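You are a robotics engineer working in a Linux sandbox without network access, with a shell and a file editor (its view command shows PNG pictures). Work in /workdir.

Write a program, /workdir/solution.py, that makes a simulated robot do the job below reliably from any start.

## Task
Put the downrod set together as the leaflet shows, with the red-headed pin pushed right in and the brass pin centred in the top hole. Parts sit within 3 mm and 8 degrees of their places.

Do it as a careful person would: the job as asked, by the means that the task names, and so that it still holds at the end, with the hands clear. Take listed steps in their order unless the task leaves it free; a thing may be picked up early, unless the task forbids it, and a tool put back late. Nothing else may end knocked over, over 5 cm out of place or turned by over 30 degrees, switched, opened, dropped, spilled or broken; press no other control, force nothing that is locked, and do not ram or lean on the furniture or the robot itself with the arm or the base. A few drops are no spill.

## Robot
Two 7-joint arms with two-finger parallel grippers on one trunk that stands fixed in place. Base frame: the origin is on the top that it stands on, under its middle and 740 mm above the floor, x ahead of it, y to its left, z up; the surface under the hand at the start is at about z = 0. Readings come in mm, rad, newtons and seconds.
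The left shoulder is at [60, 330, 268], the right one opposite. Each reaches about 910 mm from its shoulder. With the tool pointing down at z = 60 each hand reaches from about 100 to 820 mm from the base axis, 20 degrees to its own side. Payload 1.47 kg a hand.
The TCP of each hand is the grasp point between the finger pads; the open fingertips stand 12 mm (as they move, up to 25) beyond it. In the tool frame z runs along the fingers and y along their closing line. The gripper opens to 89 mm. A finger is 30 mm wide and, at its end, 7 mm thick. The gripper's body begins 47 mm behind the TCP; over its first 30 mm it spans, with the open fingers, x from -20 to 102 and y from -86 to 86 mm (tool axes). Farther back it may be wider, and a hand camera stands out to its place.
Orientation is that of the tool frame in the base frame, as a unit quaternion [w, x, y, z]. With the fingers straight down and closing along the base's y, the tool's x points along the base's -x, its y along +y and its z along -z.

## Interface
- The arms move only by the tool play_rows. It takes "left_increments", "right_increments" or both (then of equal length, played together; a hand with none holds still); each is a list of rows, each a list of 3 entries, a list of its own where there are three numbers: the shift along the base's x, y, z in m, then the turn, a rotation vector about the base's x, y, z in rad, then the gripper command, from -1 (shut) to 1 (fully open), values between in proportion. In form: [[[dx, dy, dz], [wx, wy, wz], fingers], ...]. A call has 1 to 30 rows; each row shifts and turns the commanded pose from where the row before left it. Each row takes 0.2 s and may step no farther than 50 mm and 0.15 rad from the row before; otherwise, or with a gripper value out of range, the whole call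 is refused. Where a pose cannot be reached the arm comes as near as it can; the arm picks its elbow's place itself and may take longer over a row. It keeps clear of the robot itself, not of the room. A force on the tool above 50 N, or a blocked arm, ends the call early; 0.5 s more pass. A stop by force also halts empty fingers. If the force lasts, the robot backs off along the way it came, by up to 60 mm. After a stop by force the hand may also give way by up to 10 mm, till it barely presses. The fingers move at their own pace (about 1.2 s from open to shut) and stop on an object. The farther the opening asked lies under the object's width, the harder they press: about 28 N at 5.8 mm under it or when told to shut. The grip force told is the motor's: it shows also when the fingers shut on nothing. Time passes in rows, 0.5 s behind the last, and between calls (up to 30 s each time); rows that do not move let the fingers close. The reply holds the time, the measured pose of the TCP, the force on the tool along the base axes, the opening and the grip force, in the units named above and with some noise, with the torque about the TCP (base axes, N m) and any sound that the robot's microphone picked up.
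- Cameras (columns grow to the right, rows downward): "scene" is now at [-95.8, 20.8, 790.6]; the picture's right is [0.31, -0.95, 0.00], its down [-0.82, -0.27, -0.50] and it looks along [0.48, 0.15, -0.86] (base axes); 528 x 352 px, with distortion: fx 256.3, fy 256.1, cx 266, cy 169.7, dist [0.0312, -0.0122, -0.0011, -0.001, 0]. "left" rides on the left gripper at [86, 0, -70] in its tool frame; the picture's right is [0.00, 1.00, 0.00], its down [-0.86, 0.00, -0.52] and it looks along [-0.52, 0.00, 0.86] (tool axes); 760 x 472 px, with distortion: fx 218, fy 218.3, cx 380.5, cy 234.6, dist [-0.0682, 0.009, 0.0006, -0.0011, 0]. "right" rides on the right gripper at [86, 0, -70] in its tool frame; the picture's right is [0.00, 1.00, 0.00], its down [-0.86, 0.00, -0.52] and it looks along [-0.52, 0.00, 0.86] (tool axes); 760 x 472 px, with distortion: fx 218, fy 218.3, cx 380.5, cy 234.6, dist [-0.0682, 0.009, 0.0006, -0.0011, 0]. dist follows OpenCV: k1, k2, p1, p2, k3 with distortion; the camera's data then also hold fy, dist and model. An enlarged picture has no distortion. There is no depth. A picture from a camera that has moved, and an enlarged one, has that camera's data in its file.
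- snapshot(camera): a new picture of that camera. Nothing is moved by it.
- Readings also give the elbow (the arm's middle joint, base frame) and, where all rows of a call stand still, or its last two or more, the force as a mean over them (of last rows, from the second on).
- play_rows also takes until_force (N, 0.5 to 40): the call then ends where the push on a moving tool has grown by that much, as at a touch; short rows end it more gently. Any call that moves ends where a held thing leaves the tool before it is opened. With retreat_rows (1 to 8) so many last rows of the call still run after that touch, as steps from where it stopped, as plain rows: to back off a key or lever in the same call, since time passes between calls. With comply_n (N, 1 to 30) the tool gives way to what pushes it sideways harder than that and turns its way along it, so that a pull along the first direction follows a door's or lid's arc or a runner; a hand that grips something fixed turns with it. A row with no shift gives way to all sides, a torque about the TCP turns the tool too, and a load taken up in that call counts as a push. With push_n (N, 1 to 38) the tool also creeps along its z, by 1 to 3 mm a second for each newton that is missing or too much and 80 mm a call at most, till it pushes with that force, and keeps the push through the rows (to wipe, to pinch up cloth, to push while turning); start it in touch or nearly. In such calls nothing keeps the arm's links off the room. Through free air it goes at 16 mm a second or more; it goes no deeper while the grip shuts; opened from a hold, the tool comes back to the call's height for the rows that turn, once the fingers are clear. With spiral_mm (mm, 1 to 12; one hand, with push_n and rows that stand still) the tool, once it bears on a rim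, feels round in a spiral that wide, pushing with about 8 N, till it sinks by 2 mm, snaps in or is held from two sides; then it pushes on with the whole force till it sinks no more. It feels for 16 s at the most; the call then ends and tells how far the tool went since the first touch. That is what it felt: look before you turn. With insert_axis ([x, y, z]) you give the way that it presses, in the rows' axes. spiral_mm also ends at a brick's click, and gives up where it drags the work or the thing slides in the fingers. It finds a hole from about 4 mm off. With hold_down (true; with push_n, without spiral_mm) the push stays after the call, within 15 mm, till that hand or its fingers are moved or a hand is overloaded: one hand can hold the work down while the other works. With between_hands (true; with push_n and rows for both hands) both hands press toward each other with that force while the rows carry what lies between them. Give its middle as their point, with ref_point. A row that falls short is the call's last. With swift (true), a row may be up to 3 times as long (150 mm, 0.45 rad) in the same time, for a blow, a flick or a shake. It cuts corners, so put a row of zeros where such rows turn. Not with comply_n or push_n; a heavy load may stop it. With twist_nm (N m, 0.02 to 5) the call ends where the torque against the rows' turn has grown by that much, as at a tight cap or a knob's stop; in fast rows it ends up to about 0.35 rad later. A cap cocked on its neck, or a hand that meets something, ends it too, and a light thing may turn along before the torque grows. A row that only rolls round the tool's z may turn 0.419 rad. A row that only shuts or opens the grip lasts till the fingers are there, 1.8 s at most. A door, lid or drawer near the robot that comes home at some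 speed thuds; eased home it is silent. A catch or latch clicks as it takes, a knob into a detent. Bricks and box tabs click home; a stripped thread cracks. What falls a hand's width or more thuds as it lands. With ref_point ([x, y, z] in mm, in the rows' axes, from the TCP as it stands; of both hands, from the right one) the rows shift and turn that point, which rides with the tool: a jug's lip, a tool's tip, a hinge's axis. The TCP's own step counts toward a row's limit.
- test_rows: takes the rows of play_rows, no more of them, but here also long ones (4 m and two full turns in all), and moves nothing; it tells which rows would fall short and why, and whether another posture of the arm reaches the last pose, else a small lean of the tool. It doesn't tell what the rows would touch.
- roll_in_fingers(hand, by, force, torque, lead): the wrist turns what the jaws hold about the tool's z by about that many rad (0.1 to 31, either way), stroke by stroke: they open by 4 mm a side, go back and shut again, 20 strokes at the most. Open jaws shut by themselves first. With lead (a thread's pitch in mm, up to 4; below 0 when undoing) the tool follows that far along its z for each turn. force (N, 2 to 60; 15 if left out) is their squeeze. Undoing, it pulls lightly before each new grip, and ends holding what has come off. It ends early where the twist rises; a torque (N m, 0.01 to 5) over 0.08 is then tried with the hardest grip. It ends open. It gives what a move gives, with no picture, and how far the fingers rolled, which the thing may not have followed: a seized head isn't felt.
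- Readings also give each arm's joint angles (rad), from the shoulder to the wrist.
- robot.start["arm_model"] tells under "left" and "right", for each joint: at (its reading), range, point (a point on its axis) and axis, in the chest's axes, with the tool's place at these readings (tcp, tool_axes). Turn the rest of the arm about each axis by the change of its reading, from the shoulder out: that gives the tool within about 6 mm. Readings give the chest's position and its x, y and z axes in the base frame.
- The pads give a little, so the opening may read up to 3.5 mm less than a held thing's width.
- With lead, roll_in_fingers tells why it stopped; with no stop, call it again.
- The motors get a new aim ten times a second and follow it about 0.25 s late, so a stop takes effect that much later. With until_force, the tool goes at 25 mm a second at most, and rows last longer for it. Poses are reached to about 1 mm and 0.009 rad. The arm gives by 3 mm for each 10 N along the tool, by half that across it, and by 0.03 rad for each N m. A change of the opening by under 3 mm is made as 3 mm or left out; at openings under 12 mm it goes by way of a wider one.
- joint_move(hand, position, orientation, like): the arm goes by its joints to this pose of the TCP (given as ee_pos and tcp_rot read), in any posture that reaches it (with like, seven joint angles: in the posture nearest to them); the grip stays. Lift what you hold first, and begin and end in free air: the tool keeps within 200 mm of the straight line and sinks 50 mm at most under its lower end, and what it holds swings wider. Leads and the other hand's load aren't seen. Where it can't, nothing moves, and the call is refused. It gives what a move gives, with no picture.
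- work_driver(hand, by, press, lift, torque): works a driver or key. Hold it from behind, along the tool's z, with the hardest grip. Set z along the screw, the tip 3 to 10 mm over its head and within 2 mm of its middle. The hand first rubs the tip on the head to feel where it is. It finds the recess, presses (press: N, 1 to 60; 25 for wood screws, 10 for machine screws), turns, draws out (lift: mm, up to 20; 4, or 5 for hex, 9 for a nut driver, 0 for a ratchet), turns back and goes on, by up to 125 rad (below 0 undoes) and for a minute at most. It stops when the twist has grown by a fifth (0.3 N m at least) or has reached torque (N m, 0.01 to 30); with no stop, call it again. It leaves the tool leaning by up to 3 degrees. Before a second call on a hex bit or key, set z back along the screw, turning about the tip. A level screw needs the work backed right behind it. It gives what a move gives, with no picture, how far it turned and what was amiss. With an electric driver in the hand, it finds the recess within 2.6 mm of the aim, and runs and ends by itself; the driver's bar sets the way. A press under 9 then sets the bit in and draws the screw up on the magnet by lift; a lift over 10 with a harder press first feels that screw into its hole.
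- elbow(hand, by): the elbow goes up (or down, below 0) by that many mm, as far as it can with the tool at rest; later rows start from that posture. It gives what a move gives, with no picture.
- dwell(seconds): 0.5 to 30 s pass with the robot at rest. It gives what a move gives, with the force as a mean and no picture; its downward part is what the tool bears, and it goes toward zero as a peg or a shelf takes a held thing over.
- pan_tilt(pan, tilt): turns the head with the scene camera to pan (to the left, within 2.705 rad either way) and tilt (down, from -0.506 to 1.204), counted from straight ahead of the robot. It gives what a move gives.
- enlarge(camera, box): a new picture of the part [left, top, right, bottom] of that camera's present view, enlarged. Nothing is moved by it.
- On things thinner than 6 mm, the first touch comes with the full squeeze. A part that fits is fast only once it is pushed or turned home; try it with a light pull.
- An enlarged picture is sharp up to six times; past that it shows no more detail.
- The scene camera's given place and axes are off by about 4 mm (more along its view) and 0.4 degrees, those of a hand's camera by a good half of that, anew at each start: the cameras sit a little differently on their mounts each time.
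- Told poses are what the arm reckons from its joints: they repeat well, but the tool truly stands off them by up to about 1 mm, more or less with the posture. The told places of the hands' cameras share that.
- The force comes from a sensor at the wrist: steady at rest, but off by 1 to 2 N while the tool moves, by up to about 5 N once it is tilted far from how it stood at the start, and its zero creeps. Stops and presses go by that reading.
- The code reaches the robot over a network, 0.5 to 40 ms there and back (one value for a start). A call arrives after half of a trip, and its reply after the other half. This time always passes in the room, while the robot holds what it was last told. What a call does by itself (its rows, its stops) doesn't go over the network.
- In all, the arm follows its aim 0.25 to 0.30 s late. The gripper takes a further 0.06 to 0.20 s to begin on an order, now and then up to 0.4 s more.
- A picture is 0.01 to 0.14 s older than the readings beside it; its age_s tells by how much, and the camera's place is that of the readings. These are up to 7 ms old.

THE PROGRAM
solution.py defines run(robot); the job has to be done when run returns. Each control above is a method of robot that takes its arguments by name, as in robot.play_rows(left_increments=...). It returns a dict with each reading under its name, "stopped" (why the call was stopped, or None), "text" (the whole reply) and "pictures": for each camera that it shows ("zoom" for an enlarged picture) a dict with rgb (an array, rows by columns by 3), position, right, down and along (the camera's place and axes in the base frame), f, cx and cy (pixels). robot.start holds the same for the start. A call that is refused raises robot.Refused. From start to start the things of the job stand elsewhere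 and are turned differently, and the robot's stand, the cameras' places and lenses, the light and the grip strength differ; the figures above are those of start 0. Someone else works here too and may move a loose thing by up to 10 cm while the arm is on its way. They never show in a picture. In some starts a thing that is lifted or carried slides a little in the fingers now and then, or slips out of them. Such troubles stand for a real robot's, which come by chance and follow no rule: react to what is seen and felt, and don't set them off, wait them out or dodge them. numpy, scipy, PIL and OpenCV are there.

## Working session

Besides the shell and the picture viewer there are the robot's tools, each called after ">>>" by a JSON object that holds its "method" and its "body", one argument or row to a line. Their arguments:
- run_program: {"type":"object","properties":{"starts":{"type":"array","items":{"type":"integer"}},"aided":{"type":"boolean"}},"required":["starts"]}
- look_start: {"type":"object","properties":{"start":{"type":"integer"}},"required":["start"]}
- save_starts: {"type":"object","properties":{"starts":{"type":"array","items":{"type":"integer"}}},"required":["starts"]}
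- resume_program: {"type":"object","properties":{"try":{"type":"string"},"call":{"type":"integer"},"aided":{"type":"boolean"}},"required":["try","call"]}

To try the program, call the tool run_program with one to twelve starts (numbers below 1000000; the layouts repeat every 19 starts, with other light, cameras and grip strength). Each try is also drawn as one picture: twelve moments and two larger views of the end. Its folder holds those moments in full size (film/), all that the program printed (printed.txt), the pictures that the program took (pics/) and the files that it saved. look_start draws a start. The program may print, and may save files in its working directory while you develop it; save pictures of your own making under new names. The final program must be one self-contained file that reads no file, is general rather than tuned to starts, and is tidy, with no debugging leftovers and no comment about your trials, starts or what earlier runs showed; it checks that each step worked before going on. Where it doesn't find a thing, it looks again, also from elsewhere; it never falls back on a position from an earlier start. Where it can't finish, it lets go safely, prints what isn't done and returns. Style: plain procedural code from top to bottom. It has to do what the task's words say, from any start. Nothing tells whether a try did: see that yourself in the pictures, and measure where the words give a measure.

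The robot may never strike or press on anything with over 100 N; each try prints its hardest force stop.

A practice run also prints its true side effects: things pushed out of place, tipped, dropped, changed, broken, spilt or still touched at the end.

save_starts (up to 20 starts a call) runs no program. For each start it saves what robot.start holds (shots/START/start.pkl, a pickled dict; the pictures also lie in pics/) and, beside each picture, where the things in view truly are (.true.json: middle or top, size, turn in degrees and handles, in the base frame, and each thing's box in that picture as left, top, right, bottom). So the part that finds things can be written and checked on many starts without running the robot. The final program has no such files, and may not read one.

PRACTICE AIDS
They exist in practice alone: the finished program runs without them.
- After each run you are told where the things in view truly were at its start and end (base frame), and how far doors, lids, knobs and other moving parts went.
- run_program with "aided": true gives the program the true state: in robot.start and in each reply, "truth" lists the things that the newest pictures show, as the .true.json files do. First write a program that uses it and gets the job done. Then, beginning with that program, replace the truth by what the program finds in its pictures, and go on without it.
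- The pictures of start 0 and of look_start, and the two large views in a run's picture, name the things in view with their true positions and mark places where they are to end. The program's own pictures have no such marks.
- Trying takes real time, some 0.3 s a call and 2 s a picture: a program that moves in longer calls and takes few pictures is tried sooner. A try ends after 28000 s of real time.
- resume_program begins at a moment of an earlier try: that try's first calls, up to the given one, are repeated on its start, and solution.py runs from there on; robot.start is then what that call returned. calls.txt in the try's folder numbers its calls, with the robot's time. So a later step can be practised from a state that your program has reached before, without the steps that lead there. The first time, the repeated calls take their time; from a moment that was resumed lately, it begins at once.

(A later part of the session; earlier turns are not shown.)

```bash
cd /workdir && ls runs/018_start2 runs/018_start2/film | head -40; cat runs/018_start2/log.txt | cut -c1-190 | head -150
```

```text
runs/018_start2:
calls.txt
film
film.png
log.pkl
log.txt
pics
printed.txt
solution.py

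runs/018_start2/film:
00_0s.png
01_24s.png
02_47s.png
03_80s.png
04_111s.png
05_142s.png
06_170s.png
07_219s.png
08_274s.png
09_341s.png
10_424s.png
11_509s.png
   2.4 l move<begin 7 [349.2 450.  359.9] yaw 131 lean 0 F [0.0, -0.5, -0.1] w 19.6 q [-0.6 -0.6  0.2  2.2  0.1  1.5  1.8]  
   4.1 l begin<run 4 [263.5 414.4 359.8] yaw 103 lean 0 F [0.4, 0.3, 0.1] w 19.6 q [-0.5 -0.9  0.   2.3  0.   1.7  1.4]  
   6.4 r move<begin 7 [460.2  41.2 359.8] yaw 135 lean 0 F [-0.1, 0.1, -0.3] w 20.0 q [ 0.7  0.3  0.1  1.3 -0.   1.5 -1.6]  
  12.1 r begin<run 24 [ 220.2 -179.4  359.8] yaw -37 lean 0 F [-0.3, 0.0, 0.1] w 20.0 q [ 0.3 -0.9  0.2  2.3  0.2  1.7  1.1]  
  18.3 l park<begin 13 [232.2 575.8 340. ] yaw 170 lean 0 F [0.1, -0.1, 0.1] w 19.6 q [-0.9 -0.6 -0.   2.3 -0.   1.5  2. ]  
  23.7 r park<begin 22 [ 231.2 -575.   339.3] yaw -170 lean 0 F [-0.2, 0.1, 0.0] w 20.0 q [-0.6 -0.6 -0.2  2.3 -0.1  1.5  2.1]  
  23.7 == STEP coupling
  30.0 l go<search 27 [349.7   0.3 379.4] yaw 0 lean 0 F [0.3, -0.3, 0.1] w 19.6 q [ 0.1 -0.2  0.7  1.7  0.1  1.5  0.8]  
  30.0   scan # 0 {'cover': [419.0, 194.0], 'cup': [358.0, -32.0], 'ring': [359.0, 361.0], 'ball': [246.0, 331.0], 'brass': [264.0, 255.0], 'red': [325.0, 174.0]} (array([292.25,  73.89]), 0
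  34.5 l go<search 13 [350.6 280.  379.1] yaw 0 lean 0 F [0.4, -0.2, 0.0] w 19.6 q [-0.  -0.6  0.1  2.1  0.1  1.6  0.1]  
  34.5   scan # 1 {'cover': [419.0, 197.0], 'cup': [358.0, -29.0], 'ring': [359.0, 362.0], 'ball': [247.0, 332.0], 'brass': [265.0, 257.0], 'red': [324.0, 178.0], 'rod': [371.0, 453.0], 'cou
  40.2 l go<approach 15 [180.6 100.7 190.4] yaw -75 lean 0 F [0.4, 0.0, 0.0] w 50.4 q [ 0.6 -0.8  0.4  2.8  0.3  1.2 -0.5]  
  40.2   scan # 2 {'red': [321.0, 175.0], 'coupling': [120.0, 83.0]} (array([292.25,  73.89]), 0)
  42.6 l go<pick 3 [122.8  84.8  89.9] yaw -75 lean 0 F [0.4, 0.3, 0.1] w 50.4 q [ 0.7 -0.6  0.7  2.9  0.6  0.8 -0.4]  
  42.6   fit coupling measure<pick # [3] 0.64 at [118.39  83.67  -2.94] d [-1.58  1.04 -2.94] rot [0. 0. 0.] yaw 0.0
  42.6   fit coupling measure<pick # [3] 0.72 at [118.36  83.74  -3.01] d [-0.03  0.07 -0.07] rot [ 0.    0.   -0.41] yaw 83.6
  42.6   take coupling {'cost': 0.0, 'room': 30.0, 'direct': 1.0}
  44.1 l move<take 1 [118.7  83.6  88.1] yaw -75 lean 0 F [0.3, -0.2, 0.1] w 50.4 q [ 0.8 -0.6  0.7  2.9  0.6  0.8 -0.4]  
  47.2 l feel<take 11 [118.1  83.1  36.7] yaw -75 lean 0 F [0.6, -0.1, 0.2] w 50.4 q [ 0.7 -0.4  0.8  3.   0.6  0.5 -0.4]  
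  49.2 l grip<take 2 [118.2  83.1  36.7] yaw -75 lean 0 F [0.3, 0.0, 0.8] w 31.7 q [ 0.7 -0.4  0.8  3.   0.6  0.5 -0.4]  
  50.9 l move<take 4 [118.1  83.4  82.1] yaw -75 lean 0 F [0.2, -0.2, -2.6] w 31.7 q [ 0.8 -0.6  0.7  3.   0.6  0.8 -0.4]  
  55.0 l go<put_down 16 [ 189.9 -109.7   79.5] yaw -158 lean 0 F [0.3, -0.4, -2.5] w 31.7 q [ 0.7  0.2  0.6  2.3 -0.2  0.7 -1.3]  
  55.0   fit coupling measure_load<put_down # [4] 0.67 at [ 190.89 -109.22   39.42] d [-0.73  0.76  0.21] rot [ 0.05 -0.17 -0.  ] yaw 0.3
  56.3 l move<put_down 1 [ 188.5 -110.5   51.5] yaw -159 lean 0 F [0.7, -0.2, -2.4] w 31.7 q [ 0.7  0.3  0.6  2.3 -0.3  0.6 -1.3]  
  58.4 l feel<put_down 6 [ 188.7 -111.5   40.6] yaw -159 lean 0 F [0.5, -0.1, -2.4] w 31.7 q [ 0.7  0.3  0.6  2.3 -0.3  0.6 -1.2]  
  60.1 l grip<let_go 2 [ 188.7 -111.4   40.6] yaw -159 lean 0 F [0.4, -0.2, 0.1] w 41.2 q [ 0.7  0.3  0.6  2.3 -0.3  0.6 -1.2]  
  61.5 l move<put_down 2 [ 189.2 -111.1  100. ] yaw -159 lean 0 F [0.2, 0.0, -0.3] w 41.2 q [ 0.6  0.2  0.7  2.3 -0.2  0.7 -1.4]  
  73.1 l park<go 49 [233.  575.7 339. ] yaw 170 lean 0 F [0.3, -0.2, 0.0] w 20.3 q [-0.9 -0.6 -0.   2.3 -0.   1.5  2. ]  
  84.0 r go<calibrate 47 [ 189.4 -109.9  258.4] yaw 145 lean 0 F [-0.2, 0.4, -0.1] w 20.0 q [ 1.3 -0.8 -0.2  2.6 -0.1  1.3 -1.4]  
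  86.8 r go<calibrate 9 [ 189.6 -110.4   78.3] yaw 145 lean 0 F [0.0, 0.3, 0.1] w 20.0 q [ 1.2 -0.5 -0.3  3.  -0.2  0.7 -1.4]  
  90.9 r go<calibrate 16 [ 189.5 -110.4  149. ] yaw 60 lean 0 F [0.0, 0.3, -0.2] w 20.0 q [ 1.  -0.7  0.1  2.9  0.1  1.  -0.1]  
  95.1 r go<calibrate 16 [ 189.5 -110.2   79.5] yaw -26 lean 0 F [0.0, 0.2, 0.1] w 20.0 q [ 0.7 -0.5  0.4  3.   0.3  0.7  1.3]  
  97.8 r go<calibrate 9 [ 189.4 -109.9  259.3] yaw -26 lean 0 F [0.0, -0.1, -0.1] w 20.0 q [ 0.7 -0.8  0.3  2.6  0.2  1.4  1.3]  
  97.8   cal right [ 2.53  0.24 -1.5   1.95  2.39  0.34] [ 189.75 -111.38   -0.03] 0.6327551273010619
 104.4 r park<go 24 [ 231.6 -575.5  339.1] yaw -169 lean 0 F [-0.2, 0.2, 0.1] w 20.0 q [-0.5 -0.7 -0.3  2.3 -0.2  1.5  2.2]  
 112.0 l go<calibrate 31 [ 189.9 -111.2  257.6] yaw 13 lean 0 F [0.4, -0.4, -0.1] w 20.3 q [ 0.2 -0.1  1.   2.   0.1  1.2  1.4]  
 114.8 l go<calibrate 9 [ 189.6 -110.9   78.1] yaw 12 lean 0 F [0.7, -0.1, 0.2] w 20.3 q [ 0.4  0.3  0.9  2.3 -0.4  0.7  1.8]  
 119.0 l go<calibrate 16 [ 189.5 -111.2  148.6] yaw -74 lean 0 F [0.1, -0.3, -0.3] w 20.3 q [-0.1  0.4  1.4  2.2 -0.5  1.   0.4]  
 123.1 l go<calibrate 16 [ 189.7 -111.3   79.4] yaw -159 lean 0 F [0.4, -0.3, 0.4] w 20.3 q [ 0.   0.8  1.4  2.2 -0.9  1.  -0.8]  
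 125.9 l go<calibrate 9 [ 189.9 -111.5  259.3] yaw -159 lean 0 F [0.5, -0.1, -0.1] w 20.3 q [-0.2  0.7  1.8  2.  -0.7  1.4 -1. ]  
 125.9   cal left [ 0.67 -1.11 -2.48 -2.01 -2.23 -0.71] [ 189.98 -111.53   -0.07] 0.5167943769213595
 125.9 == STEP rod
 133.8 l go<approach 28 [386.1 395.4 299.7] yaw 15 lean 0 F [0.6, -0.3, -0.2] w 40.3 q [-2.1  0.9  2.3  2.3 -0.7  1.6  0.7]  
 133.8   scan # 15 {'cover': [420.0, 196.0], 'ring': [360.0, 363.0], 'ball': [246.0, 332.0], 'brass': [265.0, 257.0], 'red': [324.0, 176.0], 'rod': [370.0, 456.0]} (array([292.72,  77.25]), 
 136.5 l go<pick 3 [370.6 452.7 199.8] yaw 15 lean 0 F [0.4, -0.1, 0.1] w 40.3 q [-2.2  1.1  2.1  2.5 -0.9  1.5  0.6]  
 136.5   fit rod measure<pick # [16] 0.73 at [370.89 455.38   0.39] d [ 0.74 -0.27  0.39] rot [0. 0. 0.] yaw 0.0
 136.5   fit rod measure<pick # [16] 0.77 at [370.94 455.4    0.48] d [0.05 0.02 0.1 ] rot [0.   0.   0.06] yaw 122.1
 139.7 l go<approach 10 [343.1 402.4 301.3] yaw -28 lean 0 F [0.6, -0.4, -0.2] w 40.3 q [-2.   1.2  2.4  2.3 -0.7  1.8  0.1]  
 139.7   scan # 17 {'ring': [360.0, 363.0], 'ball': [246.0, 332.0], 'brass': [265.0, 257.0], 'red': [324.0, 177.0]} (array([292.72,  77.25]), 0)
 142.1 l go<pick 3 [371.  455.6 200.5] yaw -28 lean 0 F [0.3, 0.1, 0.1] w 40.3 q [-2.1  1.2  2.1  2.4 -1.   1.6 -0. ]  
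 142.1   fit rod measure<pick # [18] 0.78 at [370.33 455.31  -0.06] d [-0.61 -0.09 -0.06] rot [0. 0. 0.] yaw 122.1
 142.1   fit rod measure<pick # [18] 0.79 at [370.31 455.33  -0.11] d [-0.02  0.02 -0.05] rot [ 0.    0.   -0.27] yaw -60.2
 143.9 l go<approach 3 [340.  403.4 300.3] yaw -30 lean 0 F [0.6, -0.3, 0.0] w 40.3 q [-2.   1.2  2.4  2.3 -0.7  1.8  0. ]  
 143.9   scan # 19 {'ring': [360.0, 363.0], 'ball': [246.0, 332.0], 'brass': [264.0, 257.0], 'red': [324.0, 177.0]} (array([292.72,  77.25]), 0)
 146.3 l go<pick 3 [370.2 455.4 199.8] yaw -30 lean 0 F [0.6, 0.0, -0.3] w 40.3 q [-2.1  1.3  2.1  2.4 -1.   1.6 -0. ]  
 146.3   fit rod measure<pick # [20] 0.80 at [370.62 455.33   0.  ] d [ 0.32 -0.    0.  ] rot [0. 0. 0.] yaw -60.2
 146.3   fit rod measure<pick # [20] 0.80 at [370.62 455.32   0.  ] d [ 0. -0.  0.] rot [ 0.    0.   -0.04] yaw -60.2
 146.3   take rod {'cost': 0.0, 'room': 30.0, 'direct': 1.0}
 147.6 l move<take 1 [370.2 455.5 199.9] yaw -30 lean 0 F [0.7, -0.1, -0.4] w 40.3 q [-2.1  1.3  2.1  2.4 -1.   1.6 -0. ]  
 151.2 l feel<take 13 [370.7 455.6 137.5] yaw -30 lean 0 F [0.6, 0.0, 0.1] w 40.3 q [-2.1  1.3  1.9  2.5 -1.1  1.5 -0. ]  
 153.1 l grip<take 2 [370.7 455.7 137.5] yaw -30 lean 0 F [0.6, 0.0, 0.1] w 20.9 q [-2.1  1.3  1.9  2.5 -1.1  1.5 -0. ]  
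 154.6 l move<take 3 [370.3 455.4 182.4] yaw -30 lean 0 F [0.4, -0.3, -0.9] w 20.9 q [-2.1  1.3  2.   2.5 -1.   1.6 -0. ]  
 160.4 l go<fit_rod 24 [ 189.5 -110.9  187.3] yaw -150 lean 0 F [0.2, -0.5, -0.9] w 20.9 q [-0.1  0.9  1.7  2.1 -0.9  1.4 -0.7]  
 160.4   fit rod measure_load<fit_rod # [21] 0.72 at [ 189.26 -111.59   49.47] d [0.13 0.5  0.19] rot [-0.08  0.4   0.14] yaw -179.6
 160.4   fit coupling fit_rod<step # [22] 0.68 at [ 189.94 -111.85    0.11] d [-0.04 -0.32  0.18] rot [0.   0.   0.08] yaw 0.6
 160.4   fit rod measure_load<fit_rod # [22] 0.78 at [ 189.21 -111.46   49.03] d [-0.03  0.15  0.44] rot [-0.03 -0.2  -0.12] yaw -179.4
 161.8 l move<lower 1 [ 189.8 -111.7  179.1] yaw -150 lean 0 F [0.5, -0.1, -1.0] w 20.9 q [-0.1  0.9  1.7  2.1 -0.9  1.3 -0.7]  
 164.6 l feel<lower 9 [ 189.8 -112.1  167. ] yaw -149 lean 0 F [0.4, -1.1, -0.7] w 20.9 q [-0.1  0.9  1.7  2.1 -0.9  1.3 -0.6]  
 166.5 l feel<lower 5 [ 189.4 -111.7  143.9] yaw -149 lean 1 F [0.6, -0.4, -1.0] w 20.9 q [-0.1  0.9  1.6  2.1 -1.   1.3 -0.6]  
 168.2 l grip<let_go 2 [ 189.4 -111.7  143.9] yaw -150 lean 1 F [0.6, -0.2, 0.0] w 41.2 q [-0.1  0.9  1.6  2.1 -1.   1.3 -0.6]  
 169.5 l move<fit_rod 2 [ 189.4 -111.7  204.3] yaw -149 lean 1 F [0.3, 0.0, 0.3] w 41.2 q [-0.1  0.9  1.7  2.1 -0.9  1.4 -0.7]  
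 175.7 l go<measure_set 25 [ 189.7 -111.4  197.2] yaw 1 lean 0 F [0.3, -0.2, 0.2] w 50.0 q [-0.2  0.3  1.6  2.1 -0.3  1.1  1.5]  
 175.7   fit rod refit_rod<measure_set # [23] 0.79 at [ 189.19 -111.83    4.66] d [-0.75  0.02 -0.14] rot [-0.18  0.45 -1.71] yaw -1.1
 175.7   fit coupling fit_rod<step # [24] 0.70 at [ 190.41 -111.9     0.02] d [ 0.06 -0.5  -0.09] rot [ 0.    0.   -0.13] yaw 0.5
 175.7 == STEP red
 182.6 l go<approach 26 [375.3 133.  171.3] yaw -156 lean 0 F [0.1, -0.3, 0.1] w 25.2 q [-1.   1.2  1.9  2.4 -1.1  1.6 -1.3]  
 182.6   scan # 25 {'cup': [357.0, -33.0], 'ring': [359.0, 362.0], 'brass': [263.0, 256.0], 'red': [323.0, 176.0]} (array([290.67,  74.47]), 0)
 185.3 l go<pick 3 [350.5 188.1  70.8] yaw -156 lean 0 F [0.1, 0.0, -0.1] w 25.2 q [-1.3  1.3  1.7  2.6 -1.3  1.4 -1.3]  
 185.3   fit red measure<pick # [26, 27] 0.52 at [300.41 165.93   1.51] d [0.41 0.89 0.16] rot [ 1.13 -0.58  0.  ] yaw 25.3
 185.3   take red {'cost': 3.5, 'room': 11.7, 'direct': 1.0}
 186.7 l move<take 1 [349.4 188.   72. ] yaw -156 lean 1 F [0.1, -0.2, 0.2] w 25.2 q [-1.3  1.3  1.7  2.6 -1.3  1.4 -1.3]  
 189.4 l feel<take 9 [349.2 187.6  26.7] yaw -156 lean 1 F [0.4, 0.1, 0.0] w 25.2 q [-1.2  1.3  1.6  2.7 -1.5  1.4 -1.3]  
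 191.3 l grip<take 2 [349.2 187.6  26.6] yaw -156 lean 1 F [0.3, 0.0, 0.2] w 12.8 q [-1.2  1.3  1.6  2.7 -1.5  1.4 -1.3]  
 192.9 l move<take 3 [349.4 187.6  71.6] yaw -156 lean 1 F [0.7, 0.2, -0.4] w 12.8 q [-1.3  1.3  1.7  2.6 -1.3  1.4 -1.3]  
 196.8 l go<fit_pin 15 [ 282.5 -121.5   36.5] yaw -177 lean 35 F [0.5, -0.4, -0.5] w 12.8 q [ 0.5  1.3  1.2  1.3 -1.   1.9 -1.4]  
 196.8   fit coupling refit_hole<fit_pin # [28] 0.76 at [ 189.71 -111.45   -0.3 ] d [-0.7   0.46 -0.33] rot [0.   0.   0.25] yaw 0.7
 196.8   fit red measure_load<fit_pin # [28] 0.57 at [ 226.42 -112.47   21.32] d [ 0.12 -0.69 -0.67] rot [-0.   -0.11 -0.76] yaw 90.4
 198.4 l move<fit_pin 2 [ 267.9 -120.2   36.1] yaw -178 lean 35 F [0.3, -0.2, -0.2] w 12.8 q [ 0.5  1.3  1.3  1.3 -1.   1.9 -1.4]  
 198.4   fit coupling refit_hole<fit_pin # [29] 0.74 at [ 189.73 -111.62   -0.48] d [ 0.03 -0.17 -0.17] rot [0. 0. 0.] yaw 0.7
 198.4   fit red measure_load<fit_pin # [29] 0.63 at [ 211.98 -110.45   20.57] d [-0.38 -0.04  0.73] rot [-0.   -0.3  -0.06] yaw 90.1
 199.7 l move<fit_pin 1 [ 266.  -121.1   36.1] yaw -178 lean 35 F [0.0, -0.2, -0.3] w 12.8 q [ 0.5  1.3  1.3  1.3 -1.   1.9 -1.4]  
 202.2 l move<fit_pin 8 [ 254.7 -120.8   35.9] yaw -178 lean 35 F [-0.2, -0.4, -2.3] w 12.8 q [ 0.5  1.3  1.3  1.3 -1.   1.9 -1.4]  
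 202.2   fit coupling refit_hole<fit_pin # [30] 0.69 at [ 186.34 -111.23   -0.41] d [-3.4   0.38  0.07] rot [0.   0.   0.19] yaw 0.9
 204.5 l move<fit_pin 6 [ 271.3 -121.    35.7] yaw -178 lean 35 F [0.0, -0.1, -0.1] w 12.8 q [ 0.5  1.3  1.2  1.3 -1.   1.9 -1.4]  
 204.5   fit coupling refit_hole<fit_pin # [31] 0.74 at [ 187.4  -111.47   -0.53] d [ 1.06 -0.23 -0.12] rot [ 0.    0.   -0.42] yaw 0.5
 205.8 l move<fit_pin 1 [ 265.3 -120.8   35.6] yaw -178 lean 35 F [0.3, -0.4, -0.1] w 12.8 q [ 0.5  1.3  1.2  1.3 -1.   1.9 -1.4]  
 205.8   fit coupling refit_hole<fit_pin # [32] 0.74 at [ 187.39 -111.07   -0.41] d [-0.01  0.4   0.11] rot [0.   0.   0.09] yaw 0.6
 205.8   fit red measure_load<fit_pin # [32] 0.69 at [ 209.22 -110.6    20.38] d [0.05 0.05 0.4 ] rot [-0.   -0.65  0.02] yaw 89.7
 207.1 l move<fit_pin 1 [ 263.3 -120.8   35.3] yaw -178 lean 35 F [0.3, -0.4, -0.3] w 12.8 q [ 0.5  1.3  1.2  1.3 -1.   1.9 -1.4]  
 209.7 l move<fit_pin 8 [ 252.  -120.5   34.8] yaw -178 lean 35 F [0.4, -0.3, -0.5] w 12.8 q [ 0.5  1.3  1.2  1.3 -1.   1.9 -1.3]  
 209.7   fit coupling refit_hole<fit_pin # [33] 0.70 at [ 187.2  -111.45   -0.5 ] d [-0.19 -0.38 -0.08] rot [ 0.    0.   -0.15] yaw 0.4
 214.8 l feel<fit_pin 20 [ 222.  -120.9   35.3] yaw -178 lean 35 F [0.4, -0.1, -0.3] w 12.8 q [ 0.5  1.3  1.3  1.4 -1.   1.9 -1.3]  
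 214.8   fit coupling refit_hole<fit_pin # [34] 0.66 at [ 181.01 -111.2    -0.45] d [-6.18  0.25  0.04] rot [0.   0.   0.15] yaw 0.6
 219.1 l move<fit_pin 16 [ 270.1 -120.6   35. ] yaw -178 lean 35 F [0.1, -0.2, -0.5] w 12.8 q [ 0.5  1.3  1.2  1.3 -1.   1.9 -1.4]  
 219.1   fit coupling refit_hole<fit_pin # [35] 0.73 at [ 189.17 -111.28   -0.38] d [ 8.15 -0.08  0.07] rot [ 0.    0.   -0.41] yaw 0.2
 220.4 l move<fit_pin 1 [ 268.3 -121.6   37.2] yaw -178 lean 35 F [0.4, 0.0, -0.2] w 12.8 q [ 0.5  1.3  1.3  1.3 -1.   1.9 -1.4]  
 220.4   fit coupling refit_hole<fit_pin # [36] 0.75 at [ 189.33 -111.41   -0.51] d [ 0.16 -0.13 -0.12] rot [0.   0.   0.07] yaw 0.3
 220.4   fit red measure_load<fit_pin # [36] 0.66 at [ 212.14 -111.41   21.85] d [-0.29  0.13  0.4 ] rot [ 0.   -0.26  0.14] yaw 90.0
 221.7 l move<fit_pin 1 [ 265.9 -121.7   37. ] yaw -178 lean 35 F [0.6, -0.3, -0.3] w 12.8 q [ 0.5  1.3  1.3  1.3 -1.   1.9 -1.4]  
 224.2 l move<fit_pin 8 [ 254.7 -121.3   36.4] yaw -178 lean 35 F [1.1, -0.5, -0.8] w 12.8 q [ 0.5  1.3  1.3  1.3 -1.   1.9 -1.4]  
 224.2   fit coupling refit_hole<fit_pin # [37] 0.69 at [ 183.03 -110.69   -0.5 ] d [-6.3   0.72  0.  ] rot [0.   0.   0.77] yaw 1.0
 226.5 l move<fit_pin 6 [ 270.9 -121.5   37.1] yaw -178 lean 35 F [0.4, -0.4, 0.0] w 12.8 q [ 0.5  1.3  1.2  1.3 -1.   1.9 -1.4]  
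 226.5   fit coupling refit_hole<fit_pin # [38] 0.76 at [ 182.71 -110.73   -0.53] d [-0.32 -0.04 -0.03] rot [ 0.    0.   -0.16] yaw 0.9
 226.5 !! SETBACK the red-headed pin would not go through its hole
 228.0 l move<recover 2 [ 282.4 -121.6   37. ] yaw -177 lean 35 F [0.3, -0.2, -0.1] w 12.8 q [ 0.5  1.3  1.2  1.3 -1.   1.9 -1.4]  
 228.0 == STEP red
 229.2 l go<fit_pin 1 [ 274.5 -119.7   37.1] yaw -177 lean 35 F [0.1, -0.2, -0.5] w 12.8 q [ 0.5  1.3  1.2  1.3 -1.   1.9 -1.4]  
 229.2   fit coupling refit_hole<fit_pin # [39] 0.77 at [ 182.67 -110.88   -0.51] d [-0.04 -0.14  0.02] rot [ 0.    0.   -0.01] yaw 0.8
 229.2   fit red measure_load<fit_pin # [39] 0.61 at [ 217.45 -110.36   21.85] d [ 0.7  -0.01 -0.12] rot [-0.   -1.37  0.01] yaw 88.3
 230.8 l move<fit_pin 2 [ 261.9 -119.5   34.6] yaw -177 lean 36 F [0.1, -0.1, -0.2] w 12.8 q [ 0.5  1.3  1.2  1.3 -1.   1.9 -1.4]  
 230.8   fit coupling refit_hole<fit_pin # [40] 0.75 at [ 182.84 -110.85   -0.49] d [0.17 0.03 0.02] rot [0.   0.   0.02] yaw 0.9
 230.8   fit red measure_load<fit_pin # [40] 0.67 at [ 204.84 -111.32   21.16] d [-0.15  0.07 -0.52] rot [-0.    1.38  0.12] yaw 93.2
 232.1 l move<fit_pin 1 [ 259.8 -119.5   35.8] yaw -177 lean 35 F [0.7, -0.1, -0.6] w 12.8 q [ 0.5  1.3  1.2  1.3 -1.   1.9 -1.4]  
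 234.6 l move<fit_pin 8 [ 247.9 -119.6   35. ] yaw -177 lean 35 F [0.4, -0.2, -0.1] w 12.8 q [ 0.5  1.3  1.3  1.3 -1.   1.9 -1.3]  
 234.6   fit coupling refit_hole<fit_pin # [41] 0.71 at [ 182.67 -110.85   -0.46] d [-0.18 -0.01  0.03] rot [ 0.    0.   -0.19] yaw 0.7
 239.7 l feel<fit_pin 20 [ 218.6 -119.6   35.3] yaw -177 lean 35 F [2.0, -0.1, -0.2] w 12.8 q [ 0.5  1.3  1.3  1.4 -1.   1.9 -1.3]  
 239.7   fit coupling refit_hole<fit_pin # [42] 0.66 at [ 181.74 -110.79   -0.21] d [-0.92  0.06  0.25] rot [0.   0.   0.08] yaw 0.8
 241.6 l grip<let_go 2 [ 218.3 -119.6   35.2] yaw -177 lean 35 F [0.5, -0.2, -0.3] w 22.3 q [ 0.5  1.3  1.3  1.4 -1.   1.9 -1.3]  
 243.1 l move<fit_pin 3 [ 240.1 -118.7   35.1] yaw -177 lean 35 F [0.0, -0.5, 0.0] w 22.3 q [ 0.5  1.3  1.3  1.4 -1.   1.9 -1.3]  
 255.0 l park<go 52 [231.6 575.7 339.7] yaw 170 lean 0 F [0.5, 0.3, -0.4] w 19.6 q [-2.9  1.   2.4  2.2 -0.6  1.7  2.7]  
 265.8 r go<measure_set 39 [ 182.  -110.1  195.8] yaw 89 lean 0 F [-0.2, -0.1, -0.1] w 50.0 q [ 1.2 -0.8 -0.1  2.8 -0.1  1.2 -0.4]  
 265.8   fit rod refit_rod<measure_set # [43] 0.75 at [ 181.5  -111.14    4.59] d [-0.18 -0.85  0.17] rot [-0.32  0.08 -0.  ] yaw -0.8
 265.8   fit coupling pin_offset<check_pin # [44] 0.67 at [ 181.91 -110.42   -0.09] d [0.12 0.41 0.12] rot [0.   0.   0.02] yaw 0.8
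 265.8   fit red pin_offset<check_pin # [44] 0.25 at [ 156.34 -110.54   21.76] d [-0.06  0.23  0.43] rot [-0.2   0.37  0.  ] yaw -179.1
 265.8   fit red pin_offset<check_pin # [44] 0.21 at [ 159.06 -110.47   21.79] d [-0.09  0.26  0.16] rot [-0.19  0.49 -0.  ] yaw -179.1
 265.8   fit red pin_offset<check_pin # [44] 0.63 at [ 162.03 -110.72   21.64] d [ 0.06 -0.03  0.12] rot [-0.59  0.32  0.  ] yaw -178.9
 265.8   fit red pin_offset<check_pin # [44] 0.26 at [ 165.46 -110.27   21.68] d [0.02 0.38 0.56] rot [-0.19  0.23 -0.  ] yaw -179.1
 265.8   fit red pin_offset<check_pin # [44] 0.21 at [ 166.38 -110.31   21.73] d [-0.03  0.33 -1.52] rot [-0.19  0.32  0.  ] yaw -179.1
 265.8   fit red pin_offset<check_pin # [44] 0.12 at [ 169.35 -110.18   21.73] d [-0.03  0.42 -1.55] rot [-0.15  0.3  -0.  ] yaw -179.2
 265.8   fit red pin_offset<check_pin # [44] 0.31 at [ 176.31 -111.5    20.49] d [ 1.21 -1.    2.39] rot [-0.14 -3.64  0.  ] yaw 0.8
 265.8 == STEP cover
 276.3 r park<go 39 [ 231.7 -575.7  339.3] yaw -170 lean 0 F [-0.3, 0.1, 0.0] w 20.0 q [-0.5 -0.6 -0.3  2.3 -0.2  1.5  2.2]  
 284.2 l go<approach 29 [435.5 254.2 204.8] yaw -15 lean 0 F [0.6, 0.0, -0.3] w 52.4 q [-1.5  1.   2.   2.3 -0.9  1.4  0.7]  
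 284.2   scan # 45 {'cover': [419.0, 196.0], 'brass': [265.0, 258.0]} (array([291.63,  75.18]), 0)
 286.7 l go<pick 3 [420.2 196.3 105.2] yaw -15 lean 0 F [0.5, -0.1, 0.0] w 52.4 q [-1.3  0.9  1.7  2.4 -1.   1.2  0.8]  
 286.7   fit cover measure<pick # [46] 0.60 at [419.05 195.4    0.17] d [-0.34 -0.15  0.17] rot [0. 0. 0.] yaw 0.0
 286.7   take cover {'cost': 0.0, 'room': 30.0, 'direct': 1.0}
 288.1 l move<take 1 [419.2 195.2 105. ] yaw -15 lean 0 F [0.5, 0.2, 0.0] w 52.4 q [-1.3  0.9  1.7  2.4 -1.   1.2  0.8]  
 290.9 l feel<take 9 [419.4 195.4  60.1] yaw -15 lean 0 F [0.5, 0.0, -0.2] w 52.4 q [-1.2  0.9  1.5  2.5 -1.1  1.1  0.9]  
 292.8 l grip<take 2 [419.4 195.4  60.1] yaw -15 lean 0 F [0.7, 0.2, -0.1] w 33.7 q [-1.2  0.9  1.5  2.5 -1.1  1.1  0.9]  
```

View /workdir/start0/pics/000_scene.png

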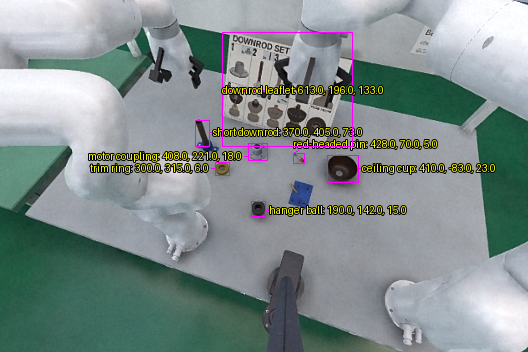

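```bash
cd /workdir && for s in 1 4 6; do echo "--- $s"; grep -n -B9 -m1 "SETBACK" runs/018_start$s/log.txt | cut -c1-150; done; echo; grep -n -B4 -A3 "cannot be brought" runs/018_start5/log.txt | cut -c1-170; echo; grep -h -B2 "left the tool" runs/01[78]_*/log.txt | cut -c1-110
```

```text
--- 1
28-  64.6 l go<calibrate 21 [349.6 100.1 259.6] yaw 47 lean 0 F [-0.2, 0.1, -0.1] w 42.5 q [-0.  -0.4  0.6  2.3  0.3  1.2  1.3]  
29-  67.3 l go<calibrate 9 [349.7  99.8  79.4] yaw 48 lean 0 F [-0.3, 0.1, 0.0] w 42.5 q [-0.1 -0.1  0.7  2.6  0.1  0.6  1.4]  
30-  71.5 l go<calibrate 16 [349.6  99.6 149.9] yaw -38 lean 0 F [-0.3, -0.1, -0.1] w 42.5 q [ 0.2 -0.3  0.5  2.5  0.2  0.9 -0.1]  
31-  75.7 l go<calibrate 16 [349.7  99.3  79.3] yaw -124 lean 0 F [-0.2, 0.0, -0.5] w 42.5 q [ 0.3 -0.1  0.4  2.6  0.   0.6 -1.5]  
32-  78.4 l go<calibrate 9 [349.6  99.3 259.6] yaw -124 lean 0 F [-0.2, -0.1, 0.0] w 42.5 q [ 0.3 -0.4  0.3  2.3  0.1  1.2 -1.6]  
33-  78.4   cal left [-2.31 -1.09  2.54 -1.17  0.68  0.13] [351.06 102.11   0.05] -0.19927660974830944
34-  89.8 l park<go 44 [231.6 575.4 339.5] yaw 169 lean 0 F [-0.4, 0.0, -0.1] w 20.4 q [-1.2 -0.6  0.2  2.3  0.1  1.5  1.9]  
35-  98.5 r go<calibrate 31 [350.1 101.5  80.4] yaw -30 lean 0 F [-0.2, 0.1, 0.1] w 19.9 q [ 0.4  0.4  0.6  2.  -0.3  0.8  1.7]  
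36- 101.2 r go<calibrate 9 [350.9 101.9 260.2] yaw -30 lean 0 F [-0.4, 0.1, 0.1] w 19.9 q [ 0.4  0.2  0.7  1.8 -0.1  1.2  1.6]  
37: 101.2 !! SETBACK the right hand cannot get round the coupling
--- 4
40- 103.0   unreachable right [218.54 141.01 150.  ] yaw 71 lean 0
41- 103.0   unreachable right [218.54 141.01 190.  ] yaw 71 lean 0
42- 103.0   unreachable right [218.54 141.01 240.  ] yaw 71 lean 0
43- 103.0   unreachable right [218.54 141.01  80.  ] yaw -15 lean 0
44- 103.0   unreachable right [218.54 141.01 120.  ] yaw -15 lean 0
45- 103.0   unreachable right [218.54 141.01 170.  ] yaw -15 lean 0
46- 103.0   unreachable right [218.54 141.01 260.  ] yaw -15 lean 0
47- 103.0   unreachable right [218.54 141.01 300.  ] yaw -15 lean 0
48- 103.0   unreachable right [218.54 141.01 350.  ] yaw -15 lean 0
49: 103.0 !! SETBACK the right hand cannot get round the coupling
--- 6
41- 118.3 r move<put_down 1 [ 187.9 -120.2   52.5] yaw 66 lean 0 F [-0.5, -0.3, -2.5] w 31.5 q [ 0.4 -0.5  0.9  3.   0.7  0.6 -0.6]  
42- 120.5 r feel<put_down 6 [ 187.8 -119.9   40. ] yaw 66 lean 0 F [-0.6, -0.1, -2.1] w 31.5 q [ 0.4 -0.4  0.8  3.   0.7  0.5 -0.6]  
43- 122.2 r grip<let_go 2 [ 187.9 -119.9   39.8] yaw 66 lean 0 F [-0.1, 0.0, 0.0] w 41.4 q [ 0.4 -0.4  0.8  3.   0.7  0.5 -0.6]  
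44- 123.6 r move<put_down 2 [ 187.9 -120.7   99.8] yaw 66 lean 0 F [-0.2, 0.0, -0.1] w 41.4 q [ 0.4 -0.7  0.7  3.   0.6  0.9 -0.6]  
45- 127.5 r go<calibrate 15 [ 190.2 -120.1  259.5] yaw 144 lean 0 F [-0.4, -0.2, -0.3] w 41.4 q [ 0.7 -0.9  0.2  2.6  0.2  1.4 -1.7]  
46- 130.3 r go<calibrate 9 [ 189.9 -120.3   79.6] yaw 144 lean 0 F [-0.2, -0.1, 0.0] w 41.4 q [ 0.7 -0.5  0.3  3.   0.3  0.7 -1.7]  
47- 134.5 r go<calibrate 16 [ 190.8 -119.7  150.9] yaw 59 lean 0 F [-0.5, 0.1, -0.1] w 41.4 q [ 0.4 -0.9  0.6  2.9  0.5  1.1 -0.4]  
48- 138.7 r go<calibrate 16 [ 190.4 -120.5   79.6] yaw -28 lean 0 F [-0.3, 0.1, 0.4] w 41.4 q [ 0.2 -0.8  1.   2.9  0.9  1.   0.9]  
49- 141.5 r go<calibrate 9 [ 190.5 -120.   260.2] yaw -28 lean 0 F [-0.5, -0.3, -0.1] w 41.4 q [ 0.1 -1.1  0.6  2.6  0.5  1.5  0.9]  
50: 141.5 !! SETBACK the coupling was not where it was expected

122- 267.8   unreachable right [258.09  93.22 105.64] yaw 89 lean 0
123- 267.8   unreachable right [258.06  93.18 105.64] yaw 119 lean 0
124- 267.8   unreachable right [258.26  93.12 105.64] yaw -61 lean 0
125- 267.8   unreachable right [258.13  93.05 105.64] yaw -151 lean 0
126: 267.8 !! SETBACK the cover cannot be brought over the rod
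127- 267.8 == STEP cover
128- 267.8   unreachable right [258.23  93.22 105.64] yaw -1 lean 0
129- 267.8   unreachable right [258.09  93.08 105.64] yaw 179 lean 0
--
134- 267.8   unreachable right [258.09  93.22 105.64] yaw 89 lean 0
135- 267.8   unreachable right [258.06  93.18 105.64] yaw 119 lean 0
136- 267.8   unreachable right [258.26  93.12 105.64] yaw -61 lean 0
137- 267.8   unreachable right [258.13  93.05 105.64] yaw -151 lean 0
138: 267.8 !! SETBACK the cover cannot be brought over the rod
139- 272.2 r go<put_down 11 [ 169.7 -120.    99.4] yaw 75 lean 0 F [-0.1, 0.5, -0.8] w 34.0 q [ 0.9 -0.7  0.3  3.   0.2  0.8 -0.4]  
140- 272.2   fit cover measure_load<put_down # [34] 0.65 at [ 169.87 -120.28   40.07] d [ 0.17  0.08 -0.38] rot [-0.06 -0.63  0.  ] yaw 0.1
141- 273.5 r move<put_down 1 [ 170.1 -120.4   71.4] yaw 75 lean 1 F [0.0, 0.2, -0.7] w 34.0 q [ 0.9 -0.6  0.3  3.   0.3  0.7 -0.4]  

 144.9 l grip<take 2 [369.9 404.5 137.7] yaw -30 lean 0 F [-0.2, 0.0, 0.1] w 20.9 q [-0.6 -0.4  0.3  2.7  0.2 
 146.4 l move<take 3 [370.3 404.1 182.7] yaw -30 lean 0 F [-0.1, 0.1, -1.3] w 20.9 q [-0.6 -0.5  0.3  2.6  0.2
 149.2 l go<fit_rod 22 [400.6 125.  206.3] yaw -94 lean 0 F [-0.1, 0.1, -0.1] w 0.0 q [-0.2 -0.3  0.7  2.3  0.
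 149.2 !! SETBACK stopped in row 12 (left hand): the held thing left the tool; the commanded pose is now the m
--
 205.5 l move<take 3 [414.9  43.9  72.1] yaw 62 lean 2 F [0.0, -0.2, -0.3] w 12.7 q [-1.3 -0.5  2.   2.2  0.7 
 205.5   unreachable left [ 248.25 -101.1    37.12] yaw 178 lean 35
 207.9 l go<fit_pin 38 [397.2   4.8  96.6] yaw 9 lean 8 F [0.0, -0.1, -0.2] w 0.0 q [-1.3 -0.3  2.1  2.3  0.6 
 207.9 !! SETBACK stopped in row 10 (left hand): the held thing left the tool; the commanded pose is now the m
--
 477.3 r grip<take 2 [190.5 142.1  41.5] yaw 75 lean 0 F [-0.6, 0.0, 0.1] w 44.0 q [ 1.1  0.4  0.2  2.2 -0.1  
 478.9 r move<take 3 [190.4 141.3  86.4] yaw 75 lean 0 F [-0.8, -0.1, -0.3] w 44.0 q [ 1.1  0.3  0.2  2.2 -0.1
 481.0 r go<thread 14 [198.8  24.8 157.3] yaw 42 lean 0 F [-0.9, -0.1, -0.6] w 0.0 q [ 1.  -0.2  0.2  2.5  0. 
 481.0 !! SETBACK stopped in row 7 (right hand): the held thing left the tool; the commanded pose is now the m
--
 179.2 l grip<take 2 [319.4 504.5 136.8] yaw 90 lean 0 F [-0.3, 0.1, 0.1] w 20.9 q [-0.8 -0.4  0.2  2.7  0.1  
 180.7 l move<take 3 [319.2 504.  181.9] yaw 90 lean 0 F [-0.2, 0.3, -1.2] w 20.9 q [-0.8 -0.5  0.2  2.6  0.1 
 185.6 l go<fit_rod 21 [349.6 101.1 187.3] yaw -30 lean 0 F [0.0, 0.2, -0.1] w 0.0 q [ 0.  -0.4  0.6  2.5  0.2
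 185.6 !! SETBACK stopped in row 23 (left hand): the held thing left the tool; the commanded pose is now the m
--
  48.8 l grip<take 2 [223.2 198.1  39.6] yaw -45 lean 12 F [-0.3, 0.8, 1.0] w 31.6 q [ 0.3 -0.4  0.4  3.   0.2
  50.5 l move<take 4 [223.3 197.5  84.8] yaw -45 lean 12 F [0.0, 0.1, -2.4] w 31.6 q [ 0.3 -0.6  0.4  2.9  0.2
  53.5 l go<put_down 12 [220.1 -67.6  82.7] yaw -98 lean 11 F [-0.2, 0.1, 0.0] w 0.0 q [ 0.6  0.3  0.7  2.2 -0
  53.5 !! SETBACK stopped in row 13 (left hand): the held thing left the tool; the commanded pose is now the m
--
 318.9 l feel<take 9 [503.7 411.4  24.2] yaw -75 lean 0 F [-0.6, 0.3, 0.4] w 66.9 q [-1.5  1.6  1.6  2.2 -1.6 
 320.9 l grip<take 2 [503.6 411.4  24.3] yaw -75 lean 0 F [-0.8, 0.4, 0.8] w 46.8 q [-1.5  1.6  1.6  2.2 -1.6 
 322.4 l move<take 3 [503.7 411.9  69.8] yaw -75 lean 0 F [-0.7, 0.1, 0.5] w 36.1 q [-1.5  1.5  1.7  2.2 -1.5 
 322.4 !! SETBACK stopped in row 5 (left hand): the held thing left the tool; the commanded pose is now the me
--
 352.0 l move<lower 1 [204.6 -90.3 180.2] yaw 3 lean 0 F [-0.2, 0.0, 0.2] w 46.5 q [-0.2  1.   1.8  2.1 -1.   
 354.7 l feel<lower 9 [204.7 -90.8 166.7] yaw 3 lean 0 F [-0.5, 0.1, 0.6] w 46.5 q [-0.2  1.   1.8  2.1 -1.   
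 357.4 l feel<lower 12 [204.7 -90.7 113.3] yaw 2 lean 0 F [-0.2, 0.2, 0.6] w 23.2 q [-0.1  1.1  1.6  2.2 -1.1 
 357.4 !! SETBACK stopped in row 12 (left hand): the held thing left the tool; the commanded pose is now the m
--
 442.0 r feel<take 9 [266.2 -72.4  29.9] yaw 80 lean 0 F [-0.2, 0.2, -0.3] w 17.2 q [ 0.8 -0.   0.1  2.7 -0.  
 444.0 r grip<take 2 [266.3 -72.4  30.3] yaw 80 lean 0 F [-0.3, 0.2, 0.9] w 5.3 q [ 0.8 -0.   0.1  2.7 -0.   0
 445.1 r move<take 3 [265.9 -72.6  73.6] yaw 80 lean 0 F [-0.2, 0.3, -0.4] w 0.0 q [ 0.8 -0.2  0.1  2.7  0.   
 445.1 !! SETBACK stopped in row 4 (right hand): the held thing left the tool; the commanded pose is now the m
```

```bash
cd /workdir && cat dev/show.py; cat dev/t_fallen.py; cat dev/exp_drop.py; cat dev/layouts.py | head -40
```

```text
import sys,pickle,glob,cv2,numpy as np
sys.path.insert(0,'/workdir/dev')
from rect import tile
# show.py cols scale run:idx,idx ...
cols,sc=int(sys.argv[1]),float(sys.argv[2]); ims=[]
for a in sys.argv[3:]:
    run,idx=a.split(':'); d=sorted(glob.glob(f'/workdir/runs/*{run}'))[-1]; L=pickle.load(open(d+'/log.pkl','rb'))
    for a in idx.split(','):
        for i in ([int(a)] if a.lstrip('-').isdigit() else [i for i,e in enumerate(L) if a in e['tag']]):
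            e=L[i]; im=(255*(cv2.imdecode(e['jpg'],1)[...,::-1]/255.)**0.75).astype(np.uint8).copy()
            for uv,s in e['draw'].values():
                for u,v in uv: cv2.circle(im,(int(round(u)),int(round(v))),1 if sc<0.8 else 0,(0,255,0),-1)
            im=cv2.resize(im[::-1,::-1],None,fx=sc,fy=sc,interpolation=cv2.INTER_AREA); cv2.putText(im,f"{run[-7:]} #{i} {e['tag'][:28]} {e['h'][0]}",(3,14),0,0.45,(0,255,255),1); ims.append(im)
cv2.imwrite('/workdir/pics/m1.png',tile(ims,cols))
import sys,pickle,time,glob,cv2,numpy as np
sys.path.insert(0,'/workdir/dev')
from rect import tile
exec(''.join(open(f).read() for f in sorted(glob.glob('/workdir/src/[a-f]_*.py'))))
np.set_printoptions(precision=1,suppress=True)
def clean(v): return {k:x for k,x in v.items() if not isinstance(k,float)}
cases=[]
for s,nm,who,k in ((0,'rod','rod',1),(0,'ring','rod',0),(0,'ring','rod',1),(5,'rod','rod',1),(5,'ring','cover',0),(5,'ring','cover',1),(5,'coupling','cover',1),(5,'ball','ball',0),(5,'ball','ball',1),(5,'ring','coupling',1),(5,'ring','ball',1),(0,'cover','cover',0)):
    d=[x for x in pickle.load(open(f'/workdir/runs/019_start{s}/drops.pkl','rb')) if x['name']==nm][0]
    cases.append((who,clean(d['shots'][k]['view']),d['world']['leaflet']))
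def fromlog(run,i):
    e=pickle.load(open(f'/workdir/runs/{run}/log.pkl','rb'))[i]; v=clean(e['view']); v['rgb']=cv2.imdecode(e['jpg'],1); return v
L0=cases[0][2]
cases+= [('ball',fromlog('017_start0',i),L0) for i in (68,69,72)]+[('rod',fromlog('018_start1',i),(np.array([480.,238,0]),LEVEL)) for i in (24,25)]
ims=[]
for who,v,leaf in cases:
    world['leaflet']=leaf; t=time.time()
    mask=open_table(v); tints=colours(v,mask)
    found=sorted(find_standing(v,mask,tints,[n for n in SIGNS if n not in v['screens']]),key=lambda c:-c[0]/USUAL_SCORE[c[1]]); seen={}
    for sc,n,p in found:
        if sc>0.78*USUAL_SCORE[n] and n not in seen and not any(apart(p[0],q[0])<SHAPES[n]['radius']+SHAPES[m]['radius']-12 for m,q in seen.items()): seen[n]=p
    for n,p in seen.items():
        if n!=who: blot(mask,v,skin_of(n,p),4)
    mask[cv2.dilate(tints['blue'],np.ones((11,11),np.uint8))>0]=0
    c=find_fallen(v,mask,who)
    print(len(ims),who,'standing:',[(n,round(s,2)) for s,n,p in found if seen.get(n) is p],[(round(s,2),middle_of(n,p).round().tolist(),round(np.degrees(np.arcsin(p[1][2,2])))) for s,n,p in c],f'{time.time()-t:.1f}s')
    im=v['rgb'].copy(); im[mask==0]//=2
    for j,(sc,n,p) in enumerate(sorted(c,key=lambda c:-c[0])):
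        for u,w in traced(n,v,p,*outline(SHAPES[n],(v['eye']-p[0])@p[1]))[1]: cv2.circle(im,(int(u),int(w)),1,(0,255,0) if j==0 else (255,0,0),-1)
    im=cv2.resize(im[::-1,::-1],None,fx=.42,fy=.42,interpolation=cv2.INTER_AREA); cv2.putText(im,f'{len(ims)} {who}',(3,14),0,.5,(255,255,0),1); ims.append(im)
cv2.imwrite('/workdir/pics/m1.png',tile(ims,4)[...,::-1])

import pickle
def tidy_elbow(robot,hand):
    q=now[hand+"_joint angles"]
    if abs(q[2])>0.5:
        now.update(robot.elbow(hand=hand,by=300)); _say('  elbow',np.round(q,1),'->',np.round(now[hand+"_joint angles"],1),pose_of(hand)[0]-aim[hand][0])
    q=now[hand+"_joint angles"]
    if abs(q[2])>0.5 and aim[hand][0][2]>180:
        o,a=aim[hand]; like=[-bearing(o-SHOULDER[hand]),q[1]*np.cos(q[2]),0,q[3],0,q[5],q[6]]
        x,y,z,w=Rotation.from_matrix(a).as_quat()
        try:
            now.update(robot.joint_move(hand=hand,position=o.tolist(),orientation=[w,x,y,z],like=[float(v) for v in like])); _say('  joint_move',np.round(q,1),'->',np.round(now[hand+"_joint angles"],1),pose_of(hand)[0]-aim[hand][0],now['text'][:100])
        except robot.Refused as e: _say('refused',e)
_go=go
def go(robot,hand,goal,then=()):
    ok=_go(robot,hand,goal,then)
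    if ok: tidy_elbow(robot,hand)
    return ok
def _run(robot):
    rng=np.random.default_rng(int(robot.start['left_ee_pos'][0]*10))
    begin(robot)
    _say([k for k in now]); _say(now['text'])
    set_coupling(robot)
    data=[]
    for name in ('rod','cover','ball','cup','coupling','ring'):
        try:
            hand,_=pick(robot,name)
            for spot in free_spots(name,aim[hand][0])[[0,10,30,60]]:
                if go(robot,hand,(spot+UP*(150 if name=='rod' else rng.uniform(90,130)),tool_axes(bearing(spot-SHOULDER[hand])+rng.uniform(-0.8,0.8),-rng.uniform(0.9,1.2)))): break
            held.pop(hand); grip(robot,hand,88); parts[name]=(spot,LEVEL)
            move(robot,hand,shifted(aim[hand],UP*100))
            jaws[hand]=20
            shots=[]
            for d,z,tw in (((0,0),300,0),((30,60),200,0.8),((0,0),140,-0.5)):
                if go(robot,hand,(spot+[*d,z],tool_axes(tw))):
                    r=robot.enlarge(camera=hand, box=[180, 25, 580, 273]); v=hand_view(hand,r["pictures"]["zoom"]); v.pop('log')
                    truth=r.get('truth') or now.get('truth'); truth=truth['things'] if isinstance(truth,dict) else truth
                    t=[x for x in truth if x['name']==dict(rod='short downrod',cover='coupling cover',ball='hanger ball',cup='ceiling cup',coupling='motor coupling',ring='trim ring')[name]]
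                    z2=None
                    if t:
                        z2=look(robot,hand,np.array(t[0]['centre'],float),90 if name=='rod' else 65); z2.pop('log'); parts[name]=(flat(t[0]['centre']),LEVEL)
                    shots.append(dict(view=v,close=z2,truth=t))
            data.append(dict(name=name,shots=shots,parts=dict(parts),world=dict(world)))
            pickle.dump(data,open('drops.pkl','wb'))
        except Setback as e:
            _say('!!',e); held.clear(); way_out.clear()
import json,glob,numpy as np,cv2,pickle,sys
sys.path.insert(0,'/workdir/dev')
from rect import tile
KEY={'motor coupling':'coupling','short downrod':'rod','red-headed pin':'red','coupling cover':'cover','trim ring':'ring','ceiling cup':'cup','hanger ball':'ball','brass pin':'brass','downrod leaflet':'leaflet'}
def truth(n):
    T={}
    for f in glob.glob(f'/workdir/shots/{n}/pics/*.true.json'):
        for t in json.load(open(f))['things']: T[KEY.get(t['name'],t['name'])]=t
    return T
if __name__=='__main__':
    ims=[]
    for n in range(19):
        T=truth(n); im=np.full((260,380,3),255,np.uint8); s=0.3
        P=lambda p:(int(190-p[1]*s),int(235-p[0]*s))
        for y in(330,-330): cv2.circle(im,P((60,y)),int(60*s),(150,150,150),-1)
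        for k,t in T.items():
            if k in('leaflet','red','brass'):
                a=np.radians(t['yaw']); u=np.array([np.cos(a),np.sin(a)]); v=np.array([-u[1],u[0]]); c=np.array(t['centre'][:2])
                pts=[P(c+i*u*t['size'][0]/2+j*v*t['size'][1]/2) for i,j in((1,1),(1,-1),(-1,-1),(-1,1))]
                cv2.polylines(im,[np.array(pts)],True,dict(leaflet=(0,0,0),red=(0,0,255),brass=(0,160,200))[k],1 if k=='leaflet' else 2)
            else:
                cv2.circle(im,P(t['centre']),int(t['size'][0]/2*s),dict(rod=(255,0,0),coupling=(0,150,0)).get(k,(60,60,60)),2 if k in('rod','coupling') else 1); cv2.putText(im,k[:4],P(t['centre']),0,0.33,(0,0,0),1)
        cv2.putText(im,str(n),(3,14),0,0.5,(255,0,0),1); cv2.rectangle(im,(0,0),(379,259),(0,0,0),1); ims.append(im)
        print(n,{k:[int(x) for x in t['centre'][:2]] for k,t in T.items()})
    cv2.imwrite('/workdir/pics/layouts.png',tile(ims,4))
```

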